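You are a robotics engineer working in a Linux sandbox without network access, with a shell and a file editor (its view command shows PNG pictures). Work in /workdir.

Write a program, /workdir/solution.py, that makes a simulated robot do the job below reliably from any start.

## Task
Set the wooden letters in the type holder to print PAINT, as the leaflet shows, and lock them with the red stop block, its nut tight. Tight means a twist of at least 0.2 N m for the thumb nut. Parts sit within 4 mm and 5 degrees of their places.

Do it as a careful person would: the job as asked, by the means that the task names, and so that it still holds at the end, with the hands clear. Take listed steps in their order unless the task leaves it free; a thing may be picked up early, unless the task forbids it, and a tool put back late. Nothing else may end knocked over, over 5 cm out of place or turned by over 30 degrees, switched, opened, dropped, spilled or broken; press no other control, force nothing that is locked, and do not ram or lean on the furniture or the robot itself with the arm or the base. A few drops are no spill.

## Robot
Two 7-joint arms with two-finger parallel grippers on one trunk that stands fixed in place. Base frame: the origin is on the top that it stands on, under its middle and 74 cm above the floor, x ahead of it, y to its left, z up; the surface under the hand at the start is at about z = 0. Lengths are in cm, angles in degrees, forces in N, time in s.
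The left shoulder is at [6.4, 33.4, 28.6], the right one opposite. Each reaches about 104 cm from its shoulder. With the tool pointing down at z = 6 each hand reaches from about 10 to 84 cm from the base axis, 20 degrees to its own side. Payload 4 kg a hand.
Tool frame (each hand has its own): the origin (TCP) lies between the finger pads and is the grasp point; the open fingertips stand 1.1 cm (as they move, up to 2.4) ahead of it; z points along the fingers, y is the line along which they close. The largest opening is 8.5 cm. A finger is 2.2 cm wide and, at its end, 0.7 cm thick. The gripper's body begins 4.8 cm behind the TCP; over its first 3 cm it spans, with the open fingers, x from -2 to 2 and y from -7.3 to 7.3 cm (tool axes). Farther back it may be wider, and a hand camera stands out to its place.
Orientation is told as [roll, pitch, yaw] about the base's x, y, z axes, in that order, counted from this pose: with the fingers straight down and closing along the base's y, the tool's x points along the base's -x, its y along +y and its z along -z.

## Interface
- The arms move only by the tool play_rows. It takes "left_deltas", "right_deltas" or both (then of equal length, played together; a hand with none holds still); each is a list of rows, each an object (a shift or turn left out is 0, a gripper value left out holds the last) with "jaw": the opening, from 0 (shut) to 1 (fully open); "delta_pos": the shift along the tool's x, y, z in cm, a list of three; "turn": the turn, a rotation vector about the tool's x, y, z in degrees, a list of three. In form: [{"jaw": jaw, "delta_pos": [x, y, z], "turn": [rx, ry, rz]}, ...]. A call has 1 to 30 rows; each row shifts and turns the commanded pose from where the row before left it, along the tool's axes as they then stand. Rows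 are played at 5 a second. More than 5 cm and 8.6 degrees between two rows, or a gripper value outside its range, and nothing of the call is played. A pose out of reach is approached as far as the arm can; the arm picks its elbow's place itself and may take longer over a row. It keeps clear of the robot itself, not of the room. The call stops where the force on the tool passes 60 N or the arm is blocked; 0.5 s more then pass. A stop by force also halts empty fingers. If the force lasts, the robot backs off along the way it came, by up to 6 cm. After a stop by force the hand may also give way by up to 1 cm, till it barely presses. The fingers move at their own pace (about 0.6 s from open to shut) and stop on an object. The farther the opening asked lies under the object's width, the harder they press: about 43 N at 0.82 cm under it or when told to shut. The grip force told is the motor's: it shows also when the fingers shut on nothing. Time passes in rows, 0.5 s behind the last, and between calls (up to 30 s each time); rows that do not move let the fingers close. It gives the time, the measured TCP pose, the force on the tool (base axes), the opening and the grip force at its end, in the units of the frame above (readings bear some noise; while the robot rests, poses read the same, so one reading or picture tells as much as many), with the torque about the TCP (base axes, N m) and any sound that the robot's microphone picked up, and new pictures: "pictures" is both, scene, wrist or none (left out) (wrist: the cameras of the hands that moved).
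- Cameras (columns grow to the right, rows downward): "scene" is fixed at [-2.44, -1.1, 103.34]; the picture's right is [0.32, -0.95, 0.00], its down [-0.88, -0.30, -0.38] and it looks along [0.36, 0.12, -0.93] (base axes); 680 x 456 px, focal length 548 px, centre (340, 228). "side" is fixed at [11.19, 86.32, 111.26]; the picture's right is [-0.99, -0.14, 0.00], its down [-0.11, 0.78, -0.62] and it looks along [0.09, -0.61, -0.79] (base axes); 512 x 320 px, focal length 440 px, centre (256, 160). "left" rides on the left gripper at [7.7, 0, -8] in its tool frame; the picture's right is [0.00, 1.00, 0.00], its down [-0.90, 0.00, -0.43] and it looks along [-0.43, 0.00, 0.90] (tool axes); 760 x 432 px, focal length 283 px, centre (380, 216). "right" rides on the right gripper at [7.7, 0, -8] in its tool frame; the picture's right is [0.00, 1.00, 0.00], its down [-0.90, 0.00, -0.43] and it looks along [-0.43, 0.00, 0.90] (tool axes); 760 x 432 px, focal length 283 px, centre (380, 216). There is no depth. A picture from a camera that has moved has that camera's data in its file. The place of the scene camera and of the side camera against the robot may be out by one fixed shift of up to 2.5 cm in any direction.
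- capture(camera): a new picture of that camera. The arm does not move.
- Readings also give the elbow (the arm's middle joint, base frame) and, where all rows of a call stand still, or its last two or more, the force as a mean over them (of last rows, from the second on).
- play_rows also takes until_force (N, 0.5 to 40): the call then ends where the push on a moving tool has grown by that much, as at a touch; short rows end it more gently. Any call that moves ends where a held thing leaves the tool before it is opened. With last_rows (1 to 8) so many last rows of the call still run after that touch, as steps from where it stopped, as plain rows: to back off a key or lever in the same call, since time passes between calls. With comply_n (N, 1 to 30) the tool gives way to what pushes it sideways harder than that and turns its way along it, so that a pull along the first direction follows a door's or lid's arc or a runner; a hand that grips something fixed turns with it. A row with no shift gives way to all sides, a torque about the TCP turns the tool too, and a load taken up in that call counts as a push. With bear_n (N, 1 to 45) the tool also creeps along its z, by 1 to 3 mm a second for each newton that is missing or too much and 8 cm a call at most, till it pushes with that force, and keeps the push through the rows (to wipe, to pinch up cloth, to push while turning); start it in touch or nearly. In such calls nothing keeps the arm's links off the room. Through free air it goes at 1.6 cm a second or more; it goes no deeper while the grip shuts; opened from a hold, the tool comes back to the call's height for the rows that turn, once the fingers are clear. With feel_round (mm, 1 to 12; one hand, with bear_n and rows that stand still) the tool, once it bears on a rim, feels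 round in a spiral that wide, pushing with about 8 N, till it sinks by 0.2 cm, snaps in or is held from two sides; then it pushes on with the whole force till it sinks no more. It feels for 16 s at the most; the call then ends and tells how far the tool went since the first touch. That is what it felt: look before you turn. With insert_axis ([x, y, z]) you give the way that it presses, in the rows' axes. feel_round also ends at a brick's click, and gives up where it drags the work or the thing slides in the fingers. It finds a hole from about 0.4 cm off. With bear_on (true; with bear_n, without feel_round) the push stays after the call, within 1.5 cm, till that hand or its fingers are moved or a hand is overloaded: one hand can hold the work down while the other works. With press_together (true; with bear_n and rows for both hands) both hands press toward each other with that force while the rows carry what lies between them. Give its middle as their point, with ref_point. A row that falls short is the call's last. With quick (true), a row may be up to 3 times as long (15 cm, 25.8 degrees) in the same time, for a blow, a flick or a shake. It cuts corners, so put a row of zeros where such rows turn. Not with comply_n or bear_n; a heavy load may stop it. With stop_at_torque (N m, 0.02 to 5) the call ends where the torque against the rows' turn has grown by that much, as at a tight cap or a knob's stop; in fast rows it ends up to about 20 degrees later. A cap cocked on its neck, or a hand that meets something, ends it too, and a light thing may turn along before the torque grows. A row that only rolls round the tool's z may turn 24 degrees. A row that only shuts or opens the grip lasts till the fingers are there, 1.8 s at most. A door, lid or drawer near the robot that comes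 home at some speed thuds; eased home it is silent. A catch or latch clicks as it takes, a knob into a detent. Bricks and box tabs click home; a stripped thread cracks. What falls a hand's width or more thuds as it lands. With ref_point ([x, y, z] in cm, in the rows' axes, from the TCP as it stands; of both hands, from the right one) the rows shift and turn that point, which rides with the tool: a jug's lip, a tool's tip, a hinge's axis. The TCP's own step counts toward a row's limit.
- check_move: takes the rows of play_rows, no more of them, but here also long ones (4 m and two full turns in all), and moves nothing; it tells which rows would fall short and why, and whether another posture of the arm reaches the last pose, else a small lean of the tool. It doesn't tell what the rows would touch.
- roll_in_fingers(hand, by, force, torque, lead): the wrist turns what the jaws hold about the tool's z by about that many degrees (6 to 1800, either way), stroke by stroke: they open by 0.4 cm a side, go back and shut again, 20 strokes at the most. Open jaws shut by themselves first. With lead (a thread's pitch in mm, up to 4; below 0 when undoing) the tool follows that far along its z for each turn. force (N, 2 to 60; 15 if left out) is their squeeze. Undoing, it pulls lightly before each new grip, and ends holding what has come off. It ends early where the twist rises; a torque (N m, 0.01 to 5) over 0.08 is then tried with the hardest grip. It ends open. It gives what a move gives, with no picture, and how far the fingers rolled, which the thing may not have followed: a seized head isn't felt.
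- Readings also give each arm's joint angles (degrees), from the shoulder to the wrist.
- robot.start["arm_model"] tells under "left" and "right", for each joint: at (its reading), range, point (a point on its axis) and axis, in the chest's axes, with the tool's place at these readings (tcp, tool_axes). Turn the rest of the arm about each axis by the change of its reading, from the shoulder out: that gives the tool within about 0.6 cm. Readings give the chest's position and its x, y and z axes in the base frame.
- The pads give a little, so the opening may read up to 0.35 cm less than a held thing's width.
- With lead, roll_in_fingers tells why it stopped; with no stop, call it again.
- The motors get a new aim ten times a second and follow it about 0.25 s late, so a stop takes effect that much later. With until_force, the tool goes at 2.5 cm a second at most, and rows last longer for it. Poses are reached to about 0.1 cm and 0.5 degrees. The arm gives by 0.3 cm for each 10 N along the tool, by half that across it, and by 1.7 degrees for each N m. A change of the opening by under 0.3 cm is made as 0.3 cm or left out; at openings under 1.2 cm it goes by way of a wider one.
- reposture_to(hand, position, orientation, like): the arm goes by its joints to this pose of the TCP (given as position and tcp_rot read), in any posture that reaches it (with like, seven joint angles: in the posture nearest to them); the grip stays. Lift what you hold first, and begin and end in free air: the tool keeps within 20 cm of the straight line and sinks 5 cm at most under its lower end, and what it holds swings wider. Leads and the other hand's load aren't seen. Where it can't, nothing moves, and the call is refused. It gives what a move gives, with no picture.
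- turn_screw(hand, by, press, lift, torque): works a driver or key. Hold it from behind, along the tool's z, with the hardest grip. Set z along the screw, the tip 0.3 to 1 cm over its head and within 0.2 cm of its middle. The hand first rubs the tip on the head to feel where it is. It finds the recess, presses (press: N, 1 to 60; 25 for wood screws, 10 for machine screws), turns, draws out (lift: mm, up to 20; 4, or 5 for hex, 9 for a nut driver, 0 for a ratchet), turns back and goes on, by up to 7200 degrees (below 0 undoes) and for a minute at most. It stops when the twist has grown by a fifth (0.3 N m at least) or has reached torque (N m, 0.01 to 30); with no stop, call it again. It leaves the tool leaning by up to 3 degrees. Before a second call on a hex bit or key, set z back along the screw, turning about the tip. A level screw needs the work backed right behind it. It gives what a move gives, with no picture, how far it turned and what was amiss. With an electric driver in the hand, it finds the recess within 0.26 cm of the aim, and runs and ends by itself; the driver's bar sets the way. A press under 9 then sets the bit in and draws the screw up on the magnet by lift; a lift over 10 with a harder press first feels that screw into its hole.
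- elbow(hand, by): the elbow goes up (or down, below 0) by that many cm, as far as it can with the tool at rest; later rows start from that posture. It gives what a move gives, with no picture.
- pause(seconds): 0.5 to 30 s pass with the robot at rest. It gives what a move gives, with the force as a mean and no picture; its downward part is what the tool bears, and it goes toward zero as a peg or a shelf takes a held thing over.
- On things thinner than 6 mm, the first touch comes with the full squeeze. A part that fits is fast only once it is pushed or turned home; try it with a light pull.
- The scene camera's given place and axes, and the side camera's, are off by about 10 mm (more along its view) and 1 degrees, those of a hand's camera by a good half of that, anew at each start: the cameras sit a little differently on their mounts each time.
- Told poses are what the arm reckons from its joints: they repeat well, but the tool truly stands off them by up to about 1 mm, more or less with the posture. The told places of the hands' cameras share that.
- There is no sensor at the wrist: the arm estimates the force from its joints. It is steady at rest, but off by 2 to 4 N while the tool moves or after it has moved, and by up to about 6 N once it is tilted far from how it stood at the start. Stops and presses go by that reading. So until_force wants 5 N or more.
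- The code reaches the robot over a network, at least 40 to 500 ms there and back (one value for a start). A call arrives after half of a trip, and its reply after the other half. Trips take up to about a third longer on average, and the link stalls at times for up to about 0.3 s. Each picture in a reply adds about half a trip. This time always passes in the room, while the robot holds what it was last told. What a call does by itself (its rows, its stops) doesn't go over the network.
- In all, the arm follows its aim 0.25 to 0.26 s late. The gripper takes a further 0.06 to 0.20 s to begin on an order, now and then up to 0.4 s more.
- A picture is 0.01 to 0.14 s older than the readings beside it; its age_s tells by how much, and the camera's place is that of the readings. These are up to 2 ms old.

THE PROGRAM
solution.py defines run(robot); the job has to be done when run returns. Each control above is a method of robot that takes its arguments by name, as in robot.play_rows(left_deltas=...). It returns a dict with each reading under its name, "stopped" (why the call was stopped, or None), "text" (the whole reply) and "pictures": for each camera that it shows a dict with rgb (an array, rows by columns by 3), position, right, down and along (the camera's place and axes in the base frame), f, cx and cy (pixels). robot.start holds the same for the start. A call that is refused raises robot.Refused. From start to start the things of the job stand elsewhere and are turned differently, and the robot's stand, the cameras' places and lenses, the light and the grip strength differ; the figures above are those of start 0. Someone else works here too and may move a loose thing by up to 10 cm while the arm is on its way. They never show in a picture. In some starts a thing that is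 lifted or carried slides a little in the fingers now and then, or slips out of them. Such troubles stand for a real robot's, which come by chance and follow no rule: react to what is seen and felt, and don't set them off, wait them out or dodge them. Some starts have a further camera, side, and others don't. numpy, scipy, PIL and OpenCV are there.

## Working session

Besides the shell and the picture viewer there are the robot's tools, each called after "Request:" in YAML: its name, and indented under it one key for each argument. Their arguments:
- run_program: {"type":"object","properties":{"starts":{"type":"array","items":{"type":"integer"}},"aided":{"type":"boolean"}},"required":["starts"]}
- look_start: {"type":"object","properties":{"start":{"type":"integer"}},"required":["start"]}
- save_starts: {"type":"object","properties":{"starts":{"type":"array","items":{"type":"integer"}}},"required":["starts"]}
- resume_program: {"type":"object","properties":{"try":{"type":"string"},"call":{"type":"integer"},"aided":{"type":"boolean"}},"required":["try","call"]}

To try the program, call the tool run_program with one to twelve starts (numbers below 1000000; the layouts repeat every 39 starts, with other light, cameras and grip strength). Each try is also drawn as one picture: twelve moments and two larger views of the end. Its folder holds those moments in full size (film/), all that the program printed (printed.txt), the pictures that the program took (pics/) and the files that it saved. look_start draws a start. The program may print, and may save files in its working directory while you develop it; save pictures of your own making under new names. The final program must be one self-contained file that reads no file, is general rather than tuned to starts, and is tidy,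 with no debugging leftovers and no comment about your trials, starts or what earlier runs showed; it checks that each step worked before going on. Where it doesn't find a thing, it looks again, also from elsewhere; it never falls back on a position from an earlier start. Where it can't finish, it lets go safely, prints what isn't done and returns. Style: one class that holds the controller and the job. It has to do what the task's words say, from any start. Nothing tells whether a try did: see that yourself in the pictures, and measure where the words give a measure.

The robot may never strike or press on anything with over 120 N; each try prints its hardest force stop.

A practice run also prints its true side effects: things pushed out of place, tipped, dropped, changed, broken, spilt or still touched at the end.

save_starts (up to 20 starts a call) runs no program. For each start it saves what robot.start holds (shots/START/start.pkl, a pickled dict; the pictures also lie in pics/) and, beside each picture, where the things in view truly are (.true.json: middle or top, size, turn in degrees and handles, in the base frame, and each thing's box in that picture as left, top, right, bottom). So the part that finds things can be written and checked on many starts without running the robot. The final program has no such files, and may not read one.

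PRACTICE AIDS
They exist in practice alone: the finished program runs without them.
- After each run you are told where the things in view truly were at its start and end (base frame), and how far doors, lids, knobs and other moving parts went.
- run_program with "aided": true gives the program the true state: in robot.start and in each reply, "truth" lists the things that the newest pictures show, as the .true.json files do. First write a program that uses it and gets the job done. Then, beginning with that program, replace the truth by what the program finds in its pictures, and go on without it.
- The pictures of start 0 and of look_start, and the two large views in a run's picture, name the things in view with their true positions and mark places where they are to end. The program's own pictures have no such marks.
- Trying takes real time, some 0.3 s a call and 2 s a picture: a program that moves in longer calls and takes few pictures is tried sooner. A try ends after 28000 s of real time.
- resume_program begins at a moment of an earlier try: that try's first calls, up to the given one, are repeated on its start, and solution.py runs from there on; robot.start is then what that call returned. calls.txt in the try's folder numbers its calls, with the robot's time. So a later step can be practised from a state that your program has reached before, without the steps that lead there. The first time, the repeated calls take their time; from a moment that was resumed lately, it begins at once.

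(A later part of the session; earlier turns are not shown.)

View /workdir/tmp/a.png

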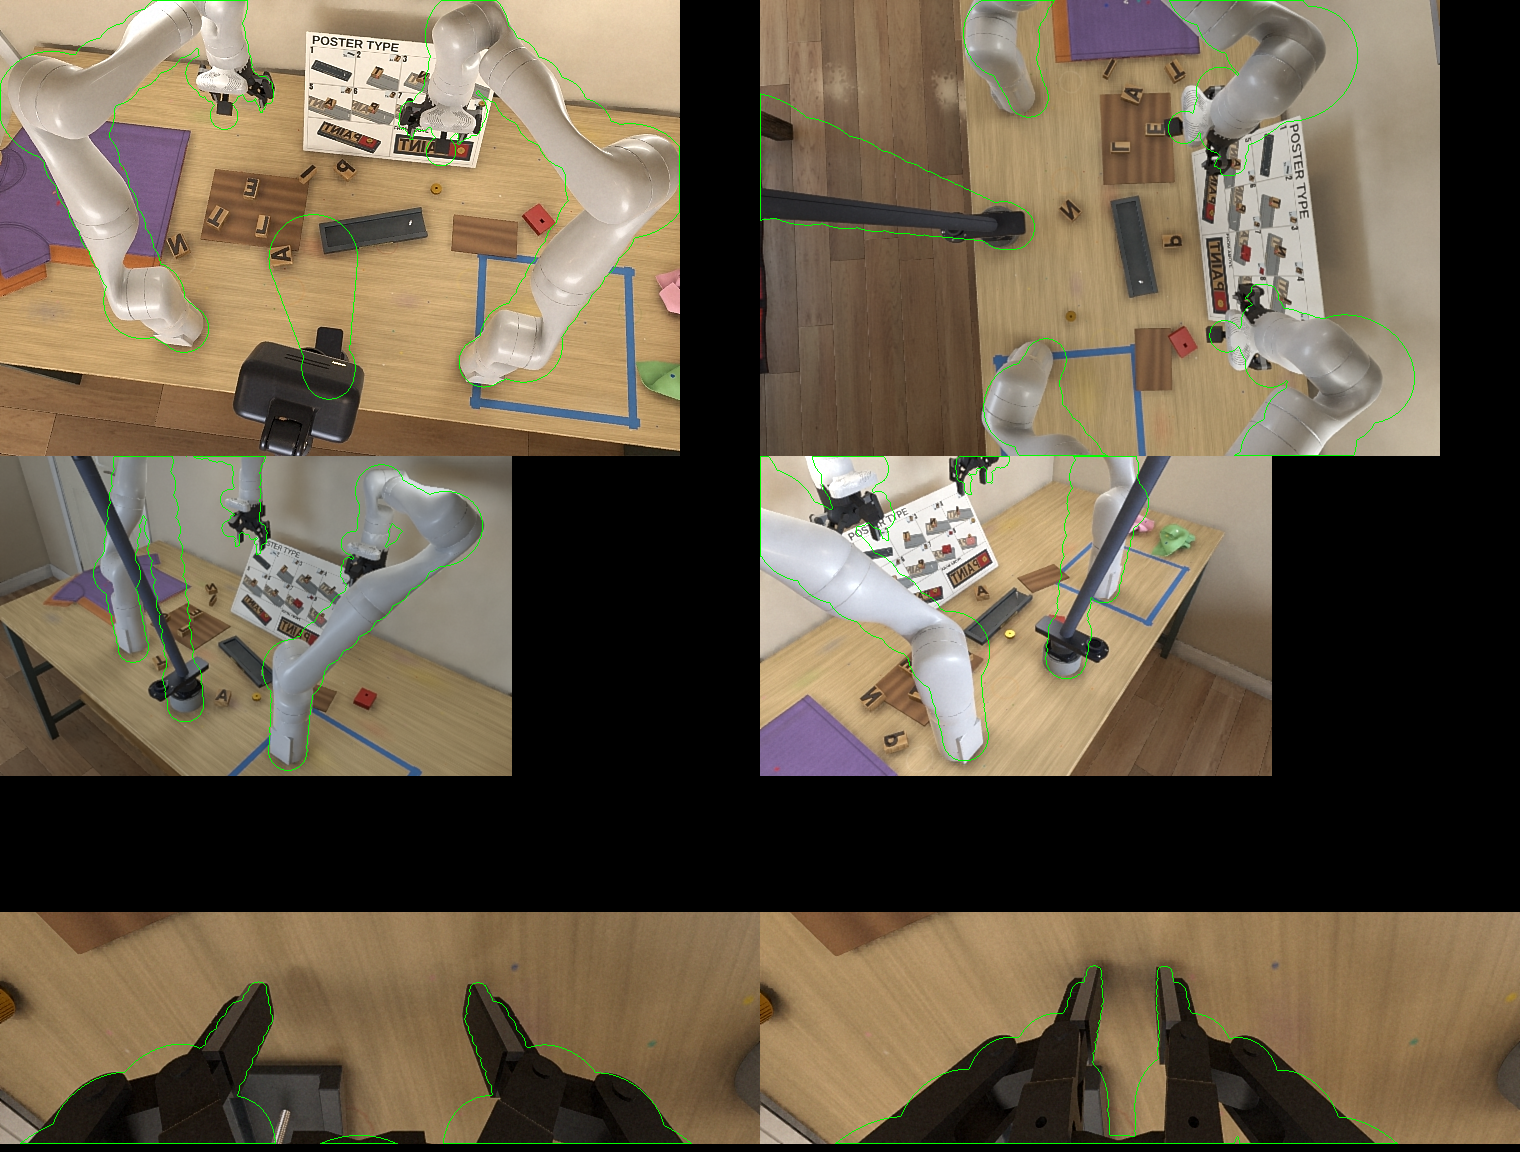

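```bash
cd /workdir && ls && ls src dev runs tmp | head -100
```

```text
dev
pics
runs
shots
solution.py
src
start0
tmp
dev:
ba0.py
base.py
core.py
fingerfit.py
meas.py
mont.py
shapefit.py
sheet.py
truth.py

runs:
003_start0
004_start32
005_start0
006_start0
007_start0

src:
a_head.py
c_models.py
d_fit.py
e_arm.py

tmp:
a.png
b.png
c.png
cal32.pkl
fingers.pkl
shape.pkl
sheet0.png
sheet12.png
sheet18.png
sheet24.png
sheet30.png
sheet36.png
sheet6.png
```

```bash
cd /workdir && cat src/a_head.py src/c_models.py
```

```text
"""Set the letters T, N, I, A, P in the type holder and lock them with stop block and nut.

Lengths are in cm and angles in degrees. A pose is a 4 x 4 matrix, in the base frame unless
it is said otherwise. The holder's x axis runs along its channel, toward the open end.
"""
import itertools
from types import SimpleNamespace as Record

import cv2
import numpy as np
from numpy.linalg import inv, norm
from scipy import ndimage
from scipy.spatial.transform import Rotation

HANDS = ("left", "right")
ORDER = ("T", "N", "I", "A", "P", "stop", "nut")

# The parts.
FLOOR, WALL, END, STUD, STUD_TOP = 0.9, 1.8, -11.0, 8.8, 3.4
DEPTH = 4.8
WIDTH = {"T": 3.4, "N": 3.7, "I": 1.5, "A": 4.0, "P": 3.2, "E": 2.9, "L": 2.6}
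GLYPH = {
    "T": [(-1.44, 2.15), (-1.44, 1.3), (-.43, 1.3), (-.43, -2.15), (.43, -2.15), (.43, 1.3),
          (1.44, 1.3), (1.44, 2.15)],
    "N": [(-1.6, 2.15), (-1.6, -2.15), (-.7, -2.15), (.77, .45), (.77, -2.15), (1.6, -2.15),
          (1.6, 2.15), (.7, 2.15), (-.77, -.45), (-.77, 2.15)],
    "I": [(-.5, 2.15), (-.5, -2.15), (.5, -2.15), (.5, 2.15)],
    "A": [(-.49, 2.15), (-1.75, -2.15), (-.88, -2.15), (-.62, -1.28), (.62, -1.28),
          (.88, -2.15), (1.75, -2.15), (.49, 2.15)],
    "P": [(1.36, 2.14), (-.3, 2.14), (-1.02, 1.83), (-1.33, 1.18), (-1.33, .36), (-1.04, -.3),
          (-.3, -.61), (.56, -.61), (.56, -2.15), (1.36, -2.15)],
    "E": [(-1.2, 2.15), (-1.2, 1.3), (.37, 1.3), (.37, .43), (-.91, .43), (-.91, -.38),
          (.37, -.38), (.37, -1.3), (-1.2, -1.3), (-1.2, -2.15), (1.2, -2.15), (1.2, 2.15)],
    "L": [(.24, 2.15), (.24, -1.3), (-1.05, -1.3), (-1.05, -2.15), (1.05, -2.15), (1.05, 2.15)],
}
P_COUNTER = [(.5, 1.3), (-.2, 1.3), (-.52, .97), (-.52, .55), (-.2, .22), (.5, .22)]

# The robot. The fingers' outline is that of the open finger at -y, in the tool frame.
FINGER_OUTLINE = [
    ((1.169, -4.831, 0.684), (1.157, -4.22, 0.673), (0.79, 0.03, 0.61)),
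    ((0.535, -4.154, 0.883), (-0.745, -4.156, 0.841), (-0.02, 0.91, 0.42)),
    ((-0.852, -4.155, 0.694), (-0.863, -4.151, -2.244), (-0.44, 0.9, 0.0)),
    ((0.88, -5.458, -2.265), (0.875, -5.456, -0.153), (0.63, -0.78, 0.0)),
    ((1.356, -5.304, -3.109), (1.356, -5.093, -2.929), (0.75, -0.43, 0.51)),
    ((0.868, -6.513, -3.42), (0.867, -5.928, -3.206), (0.69, -0.25, 0.68)),
    ((1.361, -6.763, -3.56), (1.361, -6.503, -3.552), (0.59, -0.03, 0.81)),
    ((1.359, -7.114, -3.828), (1.359, -6.914, -3.583), (0.79, -0.48, 0.39)),
    ((1.377, -7.059, -5.172), (1.379, -7.192, -4.115), (0.73, -0.68, -0.09)),
    ((1.796, -2.945, -4.889), (1.804, -2.397, -5.528), (-0.04, 0.76, 0.65)),
]

# Surface colours: mean, spread and weight of (log brightness, log red/green, log green/blue)
# in a picture that is balanced so that the table top has TABLE_RGB.
TABLE_RGB = np.array([180.0, 145.0, 98.0])
COLOURS = {
#COLOURS
}


def frame(shift=(0, 0, 0), turn=(0, 0, 0)):
    """The pose with this origin and this rotation vector."""
    pose = np.eye(4)
    pose[:3, :3] = cv2.Rodrigues(np.radians(np.asarray(turn, float)))[0]
    pose[:3, 3] = shift
    return pose


def turn_of(pose):
    return Rotation.from_matrix(pose[..., :3, :3]).as_rotvec(degrees=True)


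def apply(pose, points):
    return np.asarray(points) @ pose[:3, :3].T + pose[:3, 3]


def nudged(pose, shift=(0, 0, 0), turn=(0, 0, 0)):
    """The pose shifted, and turned about its own origin, along the axes of its parent frame."""
    result = frame(turn=turn) @ pose
    result[:3, 3] = pose[:3, 3] + shift
    return result


def unit(vectors):
    return vectors / (norm(vectors, axis=-1, keepdims=True) + 1e-12)


def tilt_of(pose):
    return np.degrees(np.arccos(np.clip(pose[2, 2], -1, 1)))


def rectangle(x0, x1, y0, y1):
    return [(x0, y0), (x1, y0), (x1, y1), (x0, y1)]


def circle(radius, corners, x=0.0):
    angles = np.arange(corners) * 2 * np.pi / corners
    return np.c_[x + radius * np.cos(angles), radius * np.sin(angles)]


    # ---------------------------------------------------------------- shapes

    @staticmethod
    def add_edge(shape, a, b, normals, style):
        """Sample the edge between two faces; the first normal points away from a dark side."""
        count = max(1, int(round(norm(b - a) / shape.spacing)))
        for share in (np.arange(count) + 0.5) / count:
            shape.edges.append(np.r_[a + share * (b - a), (b - a) / count, normals[0],
                                     normals[1], style == "dark", style == "crease"])

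    @classmethod
    def add_prism(cls, shape, outline, low, high, colour, top=None, foot=None, sides=None):
        """Add an upright prism; top, foot and sides give the style of the edges to fit to."""
        up = np.array([0.0, 0.0, 1.0])
        ring = np.c_[outline, np.zeros(len(outline))]
        ahead = np.roll(ring, -1, axis=0)
        outward = unit(np.cross(ahead - ring, up))
        for a, b, normal, before in zip(ring, ahead, outward, np.roll(outward, 1, axis=0)):
            wall = np.array([a + low * up, b + low * up, b + high * up, a + high * up])
            if colour and high > low:
                shape.faces.append((wall, normal, colour))
            for style, i, j, other in ((top, 3, 2, up), (foot, 0, 1, -up), (sides, 0, 3, before)):
                if style:
                    cls.add_edge(shape, wall[i], wall[j], (normal, other), style)
        if colour:
            shape.faces.append((ring + high * up, up, colour))
            if high > low:
                shape.faces.append((ring + low * up, -up, colour))

    @classmethod
    def build_shapes(cls):
        """Faces to draw, edges to fit and boxes to keep clear of, for everything in the job."""
        shapes = {}

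        def new(name, spacing, *boxes):
            shapes[name] = Record(spacing=spacing, boxes=np.array(boxes, float), faces=[], edges=[])
            return lambda *args, **styles: cls.add_prism(shapes[name], *args, **styles)

        half = DEPTH / 2
        for name, width in WIDTH.items():
            add = new(name, 0.4, ((-width / 2, -half, 0), (width / 2, half, 2.0)))
            add(rectangle(-width / 2, width / 2, -half, half), 0, 1.97, "wood",
                top="crease", foot="any", sides="any")
            add(GLYPH[name], 1.98, 2.3, "dark", top="dark", foot="dark")
            if name == "P":
                add(P_COUNTER, 2.15, 2.15, "wood")

        add = new("stop", 0.4, ((-3, -half, 0), (3, half, 1.8)))
        add(rectangle(-2.98, 2.98, -2.38, 2.38), 0.03, 1.77, "red",
            top="any", foot="any", sides="any")
        add(rectangle(0.3, 1.3, -0.38, 0.38), 1.78, 1.78, "hole", top="dark")

        add = new("nut", 0.4, ((-1.3, -1.3, 0), (1.3, 1.3, 1.4)))
        add(circle(0.8, 10), 0, 0.4, "brass")
        add(circle(1.3, 20), 0.4, 1.4, "brass", top="any", foot="any")
        add(circle(0.32, 10), 1.4, 1.4, "hole", top="dark")

        add = new("holder", 0.6, ((-12.2, -3.6, 0), (12.2, 3.6, FLOOR)),
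                  ((-12.2, -3.6, 0), (12.2, -2.45, WALL)), ((-12.2, 2.45, 0), (12.2, 3.6, WALL)),
                  ((-12.2, -3.6, 0), (END, 3.6, WALL)),
                  ((STUD - 0.2, -0.2, 0), (STUD + 0.2, 0.2, STUD_TOP)))
        x, y, inner = 12.17, 3.58, 2.46
        add(rectangle(-x, x, -y, y), 0.05, FLOOR, "dark", foot="dark")
        add([(-x, -y), (x, -y), (x, -inner), (END, -inner), (END, inner), (x, inner), (x, y),
             (-x, y)], FLOOR, WALL - 0.03, "dark", top="any")
        add(circle(0.3, 8, STUD), FLOOR, STUD_TOP, "steel")

        add = new("leaflet", 1.5, ((-21, 0, -12), (21, 29.7, 0)))
        add(rectangle(-21, 21, 0, 29.7), 0, 0, "white", top="any")
#PRINTS

        new("fingers", 0.25)
        for (a, b, normal), side in itertools.product(np.array(FINGER_OUTLINE), (1, -1)):
            mirror = np.array([1, side, 1])
            cls.add_edge(shapes["fingers"], a * mirror, b * mirror,
                         (normal * mirror, -normal * mirror), "dark")

        for shape in shapes.values():
            shape.edges = np.array(shape.edges)
            if shape.faces:
                shape.corners = np.vstack([face[0] for face in shape.faces])
                shape.first = np.cumsum([0] + [len(face[0]) for face in shape.faces])
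                shape.normals = np.array([face[1] for face in shape.faces])
                shape.middle = shape.boxes[0].mean(axis=0)
                shape.size = shape.boxes[0, 1] - shape.boxes[0, 0]
        return shapes
```

```bash
cd /workdir && cat src/d_fit.py src/e_arm.py dev/core.py dev/truth.py dev/base.py dev/mont.py
```

```text
    # ---------------------------------------------------------------- measuring by edges

    @staticmethod
    def pixels(view, points):
        """Where points, given in the camera's frame, fall in its picture."""
        return points[..., :2] / np.maximum(points[..., 2:], 0.5) * view.f + view.centre

    @staticmethod
    def sample(image, pixels):
        """The image's values at these pixels, and zero outside it."""
        pixels = np.clip(pixels, -1e4, 1e4).astype(np.float32)
        values = cv2.remap(image, pixels.reshape(len(pixels), -1, 2), None, cv2.INTER_LINEAR)
        return values.reshape(pixels.shape[:-1] + image.shape[2:])

    def eye(self, view):
        return view.carrier @ self.mount[view.camera]

    def hidden(self, points, eye, things):
        """Which points the given things hide from the eye."""
        result = np.zeros(len(points), bool)
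        for name, pose in things.items():
            local = apply(inv(pose), points)
            ray = apply(inv(pose), eye) - local + 1e-9
            for low, high in self.shapes[name].boxes:
                a, b = (low + 0.07 - local) / ray, (high - 0.07 - local) / ray
                enter, leave = np.minimum(a, b).max(axis=1), np.maximum(a, b).min(axis=1)
                result |= np.maximum(enter, 0) < np.minimum(leave, 1)
        return result

    def match_edges(self, name, pose, view, reach, others):
        """Search the picture across the thing's visible edges, up to reach pixels away.

        Gives the edge points in the camera's frame, how their images move with them, the
        offsets of the edges found and how distinct these are (0 to 1).
        """
        edges, eye = self.shapes[name].edges, self.eye(view)
        to_camera = inv(eye) @ pose
        sight = unit(inv(to_camera)[:3, 3] - edges[:, :3])
        facing = np.sort([(sight * edges[:, 6:9]).sum(1), (sight * edges[:, 9:12]).sum(1)], axis=0)
        dark, crease_only = edges[:, 12] > 0, edges[:, 13] > 0
        rim = (facing[0] < 0) & (facing[1] > np.where(dark, 0, 0.2))
        used = (rim & ~crease_only) | ((facing[0] > 0.2) & ~dark)
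        at = self.pixels(view, apply(to_camera, edges[:, :3]))
        used &= (np.abs(at - view.centre) < view.centre - 3).all(axis=1)
        if name != "fingers":
            blockers = {**others, name: pose} if name != "nut" else others
            used &= self.sample(view.clear, at) > 0.99
            used &= ~self.hidden(apply(pose, edges[:, :3]), eye[:3, 3], blockers)
        if not used.any():
            return np.zeros((0, 3)), np.zeros((0, 3)), np.zeros(0), np.zeros(0)

        edges, at, dark = edges[used], at[used], dark[used]
        points = apply(to_camera, edges[:, :3])
        along = self.pixels(view, points + edges[:, 3:6] @ to_camera[:3, :3].T) - at
        across = unit(along[:, ::-1] * (1, -1))
        outward = self.pixels(view, points + 0.1 * edges[:, 6:9] @ to_camera[:3, :3].T) - at
        across *= np.where((outward * across).sum(axis=1, keepdims=True) < 0, -1, 1)

        steps = np.arange(-reach - 2, reach + 2.01, 0.5)
        line = at[:, None] + steps[:, None] * across[:, None]
        taps = line[:, :, None] + np.linspace(-0.3, 0.3, 5)[:, None] * along[:, None, None]
        profile = self.sample(view.rgb, np.clip(taps, 0, 2 * view.centre)).mean(axis=2)
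        change = 2 * ndimage.gaussian_filter1d(profile, 1.4, axis=1, order=1, mode="nearest")
        slope = np.where(dark[:, None], change @ (0.7, 0.3, 0), norm(change, axis=2) / 1.5)
        before, here, after = slope[:, 2:-4], slope[:, 3:-3], slope[:, 4:-2]
        peaks = here * (here >= before) * (here > after) * np.exp(-(steps[3:-3] / reach) ** 2)
        best = np.arange(len(at)), peaks.argmax(axis=1)
        bend = np.minimum(before[best] - 2 * here[best] + after[best], -1e-6)
        offset = steps[3:-3][best[1]] + np.clip(0.25 * (before - after)[best] / bend, -0.5, 0.5)
        distinct = np.clip((here[best] - 1.5) / 8, 0, 1) * (peaks[best] > 0)
        gain = np.c_[across * view.f, -((at - view.centre) * across).sum(axis=1)] / points[:, 2:]
        return points, gain, offset, distinct

    def fit(self, name, pose, views, slack, reach=5.0, others=None, prior=None):
        """Move a pose until the thing's edges lie on those in the pictures.

        slack tells how far it may plausibly be from the prior: three shifts and three turns
        along the axes of its parent frame. Gives the pose and the share of edges that agree.
        """
        prior = pose if prior is None else prior
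        stiffness = 1 / (np.array(slack, float) + 1e-4) ** 2
        agreed = np.zeros(0)
        for window in np.r_[reach, np.geomspace(reach, 2, 5), 2]:
            rows, offsets, weights = [], [], []
            for view in views:
                points, gain, offset, distinct = self.match_edges(name, pose, view, window,
                                                                  others or {})
                eye = self.eye(view)
                gain = gain @ eye[:3, :3].T
                lever = apply(eye, points) - pose[:3, 3]
                rows.append(np.c_[gain, np.radians(np.cross(lever, gain))])
                offsets.append(offset)
                weights.append(distinct)
            rows, offsets, weights = (np.concatenate(part) for part in (rows, offsets, weights))
            drift = np.r_[pose[:3, 3] - prior[:3, 3], turn_of(pose @ inv(prior))]
            step = np.zeros(6)
            for scale in (window, window / 2, window / 4, window / 4):
                trust = 2 * weights / (1 + ((offsets - rows @ step) / scale) ** 2)
                step = np.linalg.solve(rows.T @ (rows * trust[:, None]) + np.diag(stiffness),
                                       rows.T @ (trust * offsets) - stiffness * drift)
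            pose = nudged(pose, step[:3], step[3:])
            agreed = (np.abs(offsets - rows @ step) < 0.8) * np.minimum(1, 3 * weights)
        return pose, agreed.sum() / max(len(agreed), 15)

    def calibrate(self, hand):
        """Find how the hand's camera sits on its mount, from the open fingers in its pictures."""
        views = [Record(**{**vars(view), "carrier": np.eye(4)}) for view in self.finger_views[hand]]
        pose = np.eye(4)
        if not self.calibrated[hand]:
            edges = self.shapes["fingers"].edges
            shifts = np.array(list(itertools.product(np.arange(-1.8, 1.81, 0.15), repeat=3)))
            inside, outside = (
                self.pixels(views[-1], apply(inv(self.mount[hand]),
                                             edges[:, :3] + side * edges[:, 6:9] + shifts[:, None]))
                for side in (-0.15, 0.15))
            red = cv2.GaussianBlur(views[-1].rgb[..., 0], (0, 0), 1.5)
            contrast = np.clip(self.sample(red, outside) - self.sample(red, inside), -60, 60)
            contrast *= (np.abs(inside - views[-1].centre) < views[-1].centre).all(axis=2)
            pose = frame(shifts[contrast.sum(axis=1).argmax()])
        pose, quality = self.fit("fingers", pose, views, (1, 1, 1, 1, 1, 1), reach=6)
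        if quality > 0.6:
            self.mount[hand] = inv(pose) @ self.mount[hand]
            self.calibrated[hand] = True

    # ---------------------------------------------------------------- the robot's body

    def chain(self, hand, joints):
        """Tool poses, joint points and joint axes for a batch of joint angles."""
        arm = self.arms[hand]
        turns = np.radians(np.atleast_2d(joints) - arm.at)[..., None, None]
        turns = np.eye(3) + np.sin(turns) * arm.cross + (1 - np.cos(turns)) * arm.cross @ arm.cross
        rotation, point = np.tile(np.eye(3), (len(turns), 1, 1)), arm.points[0]
        points, axes = np.empty((2, len(turns), 7, 3))
        for i in range(7):
            points[:, i], axes[:, i] = point, rotation @ arm.axes[i]
            rotation = rotation @ turns[:, i]
            point = point + rotation @ (arm.points[i + 1] - arm.points[i])
        tools = np.tile(np.eye(4), (len(turns), 1, 1))
        tools[:, :3, :3], tools[:, :3, 3] = rotation @ arm.tool_axes, point
        return tools, points, axes

    def solve(self, hand, poses, seeds, rounds=30):
        """Joint angles near the seeds that reach the poses, and which of them do."""
        low, high = self.arms[hand].limits
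        joints = np.clip(np.array(seeds, float, ndmin=2), low, high)
        locked = np.zeros(joints.shape, bool)
        for _ in range(rounds):
            tools, points, axes = self.chain(hand, joints)
            miss = np.c_[poses[..., :3, 3] - tools[:, :3, 3],
                         30 * np.radians(turn_of(poses @ inv(tools)))]
            if np.abs(miss).max() < 0.02:
                break
            jacobian = np.dstack([np.cross(axes, tools[:, None, :3, 3] - points), 30 * axes])
            jacobian[locked] = 0
            pull = np.linalg.solve(jacobian.swapaxes(1, 2) @ jacobian + 2 * np.eye(6),
                                   miss[..., None])
            step = np.degrees(jacobian @ pull)[..., 0]
            joints = joints + step / np.maximum(1, np.abs(step).max(axis=1, keepdims=True) / 15)
            locked = (joints < low) | (joints > high)
            joints = np.clip(joints, low, high)
        return joints, norm(miss, axis=1) < 0.1

    @staticmethod
    def tip(opening):
        """How far the fingertips stand ahead of the TCP at this opening."""
        return np.interp(opening, (0, 2.5, 4.8, 6.4, 8.5), (2.4, 2.36, 2.11, 1.8, 1.1))

    @classmethod
    def hand_balls(cls, opening):
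        """The hand with its cameras as balls (x, y, z, radius) in the tool frame."""
        tip, pad = cls.tip(opening), opening / 2
        balls = [(0, 0, -7.2, 2.5), (0, 0, -10.5, 4.2), (0, 0, -14, 4.5), (4.5, 0, -11, 2.2),
                 (8.3, 0, -9.6, 2.6), (4.5, 0, -17, 3.8)]
        for side in (-1, 1):
            half = [(x, pad + 0.35, tip - z, 0.37)
                    for x in (-0.78, -0.26, 0.26, 0.78) for z in np.arange(0.35, 3.8, 0.55)]
            half += [(x, pad + 0.75, tip - z, 0.5) for x in (-0.4, 0.4) for z in (1.3, 2, 2.7, 3.4)]
            for x in (-1, 0, 1):
                half += [(x, pad + 0.9, tip - 4.9, 1.15), (x, pad / 2 + 1, tip - 6.6, 1.3),
                         (0.6 * x, pad + 2.3, tip - 5.3, 1.0),
                         (0.6 * x, 0.7 * pad + 3.5, tip - 6.6, 1.1),
                         (0.6 * x, 0.4 * pad + 4.7, tip - 8, 1.2)]
            half += [(0, 3.5, -8, 2.3), (0, 5.8, -8.3, 1.6), (4.5, 3, -17, 3.2)]
            balls += [(x, side * y, z, radius) for x, y, z, radius in half]
        return np.array(balls)

    def arm_balls(self, hand, joints):
        """The arm from its foot to the flange as balls, for a batch of joint angles."""
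        points = self.chain(hand, joints)[1]
        knots = np.stack([points[:, 0] * (1, 1, 0), *points.swapaxes(0, 1)[[1, 3, 5, 6]]], axis=1)
        balls = []
        for i, (count, joint, link) in enumerate(((7, 5.2, 5), (9, 7, 5), (7, 7, 4.6),
                                                  (4, 6, 4.5))):
            for k in range(count):
                centre = knots[:, i] + (knots[:, i + 1] - knots[:, i]) * k / count
                balls.append(np.c_[centre, np.full(len(centre), link if k else joint)])
        return np.stack(balls, axis=1)

    @staticmethod
    def carried(tools, balls):
        """Balls of the tool frame at each of a batch of tool poses."""
        tools = tools.reshape(-1, 4, 4)
        centres = balls[:, :3] @ tools[:, :3, :3].swapaxes(1, 2) + tools[:, None, :3, 3]
        return np.dstack([centres, np.broadcast_to(balls[:, 3], centres.shape[:2])])

    @staticmethod
    def shaded(eye, rays, balls):
        """Which rays from the eye meet one of the balls."""
        to = (balls[:, :3] - eye).astype(np.float32)
        tangent = (to ** 2).sum(axis=1) - balls[:, 3] ** 2
        outside = tangent > 0
        hits = unit(rays).astype(np.float32) @ to[outside].T
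        return (hits > np.sqrt(tangent[outside]).astype(np.float32)).any(axis=-1)

import sys;sys.path.insert(0,'dev')
import pickle,glob,time
from truth import *
exec(open('src/a_head.py').read()+'class V:\n'+''.join(open(f'src/{f}.py').read() for f in('c_models','d_fit','e_arm')))
np.set_printoptions(suppress=True,linewidth=200,precision=3)
M0=frame((7.69,0,-7.955),(0,-25.485,0))@frame(turn=(0,0,90))
def told(p):
    T=np.eye(4);T[:3,:3]=Rotation.from_matrix(np.array([p['right'],p['down'],p['along']]).T).as_matrix();T[:3,3]=p['position'];return T
def arms(d):
    A={}
    for h in HANDS:
        m=d['arm_model'][h];ax=unit(np.array(m['axis']))
        A[h]=Record(at=np.array(m['at']),axes=ax,cross=np.cross(np.eye(3),ax[:,None]),points=np.array(m['point']+[m['tcp']])+d['chest position'],tool_axes=np.array(m['tool_axes']).T,limits=(np.array(m['range'])+(2,-2)).T)
    return A
MOUNT=pickle.load(open('tmp/fingers.pkl','rb'))[1]
import json,glob,pickle
def truth(s):
    T={}
    for f in glob.glob(f'/workdir/shots/{s}/pics/*.true.json'):
        for t in json.load(open(f))['things']: T[t['name']]=t
    return T
def start(s): return pickle.load(open(f'/workdir/shots/{s}/start.pkl','rb'))
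import numpy as np, pickle, time
from scipy.spatial.transform import Rotation as Rot
R0=np.diag([-1.,1.,-1.])
def rpy2R(r): return Rot.from_euler('xyz',r,degrees=True).as_matrix()@R0
def R2rpy(R): return Rot.from_matrix(R@R0).as_euler('xyz',degrees=True)
class B:
    def __init__(s,robot):
        s.r=robot; s.o=robot.start; s.n=0
    def pose(s,h): return np.array(s.o[h+'_position']),rpy2R(s.o[h+'_tcp_rot'])
    def go(s,h,p,R=None,jaw=None,step=4.5,ang=8,hold=0,**kw):
        p0,Ra=s.pose(h); p=np.array(p,float)
        if R is None: R=Ra
        elif np.ndim(R)==1: R=rpy2R(R)
        rv=Rot.from_matrix(Ra.T@R).as_rotvec()
        n=int(max(1,np.ceil(np.linalg.norm(p-p0)/step),np.ceil(np.degrees(np.linalg.norm(rv))/ang)))
        rows=[];Rc=Ra
        for i in range(n):
            row={'delta_pos':(Rc.T@(p-p0)/n).tolist(),'turn':np.degrees(rv/n).tolist()}
            if jaw is not None: row['jaw']=jaw
            rows.append(row); Rc=Rc@Rot.from_rotvec(rv/n).as_matrix()
        rows+=[{'delta_pos':[0,0,0]}]*hold
        for i in range(0,len(rows),30):
            s.o=s.r.play_rows(**{h+'_deltas':rows[i:i+30]},**kw)
            if s.o['stopped']: print('STOP',s.o['stopped']); break
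        print(h,'->',np.round(p,2),np.round(R2rpy(R),1),'got',s.o[h+'_position'],s.o[h+'_tcp_rot'],s.o[h+'_wrist_force'],s.o[h+'_gripper_width'],s.o[h+'_joint angles'],s.o['t'])
        return s.o
    def jaw(s,h,v):
        s.o=s.r.play_rows(**{h+'_deltas':[{'jaw':v}]})
        print(h,'jaw',v,s.o[h+'_gripper_width'],s.o[h+'_grasp_force'],s.o[h+'_wrist_force'],s.o['stopped'],s.o['t'])
    def snap(s,cam,name=None):
        o=s.r.capture(camera=cam)
        s.n+=1
        pickle.dump({'pic':o['pictures'][cam],'o':{k:v for k,v in s.o.items() if k!='pictures'},'truth':o.get('truth')},open(f'snap_{name or s.n}.pkl','wb'))
        return o
    def look(s,h,target,dist,yaw=0,pitch=25.5,roll=0,name=None):
        R=rpy2R([roll,pitch,yaw])
        along=R@np.array([-0.4305,0,0.9026]); cam=np.array(target)-along*dist
        s.go(h,cam-R@np.array([7.7,0,-8]),R)
        return s.snap(h,name)
import sys,cv2,numpy as np
# usage: mont.py out cols scale rot files...
out,cols,sc,rot=sys.argv[1],int(sys.argv[2]),float(sys.argv[3]),int(sys.argv[4])
ims=[]
for f in sys.argv[5:]:
    crop=None
    if ':' in f: f,c=f.split(':'); crop=list(map(int,c.split(',')))
    im=cv2.imread(f)
    if crop: im=im[crop[1]:crop[3],crop[0]:crop[2]]
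    if rot: im=im[::-1,::-1]
    im=cv2.resize(im,None,fx=sc,fy=sc,interpolation=cv2.INTER_CUBIC if sc>1 else cv2.INTER_AREA)
    cv2.putText(im,f.split('/')[-1][:-4],(3,14),0,0.5,(0,255,255),1)
    ims.append(im)
H=max(i.shape[0] for i in ims);W=max(i.shape[1] for i in ims)
ims=[np.pad(i,((0,H-i.shape[0]),(0,W-i.shape[1]),(0,0))) for i in ims]
while len(ims)%cols: ims.append(np.zeros_like(ims[0]))
cv2.imwrite(out,np.vstack([np.hstack(ims[i:i+cols]) for i in range(0,len(ims),cols)]))
```

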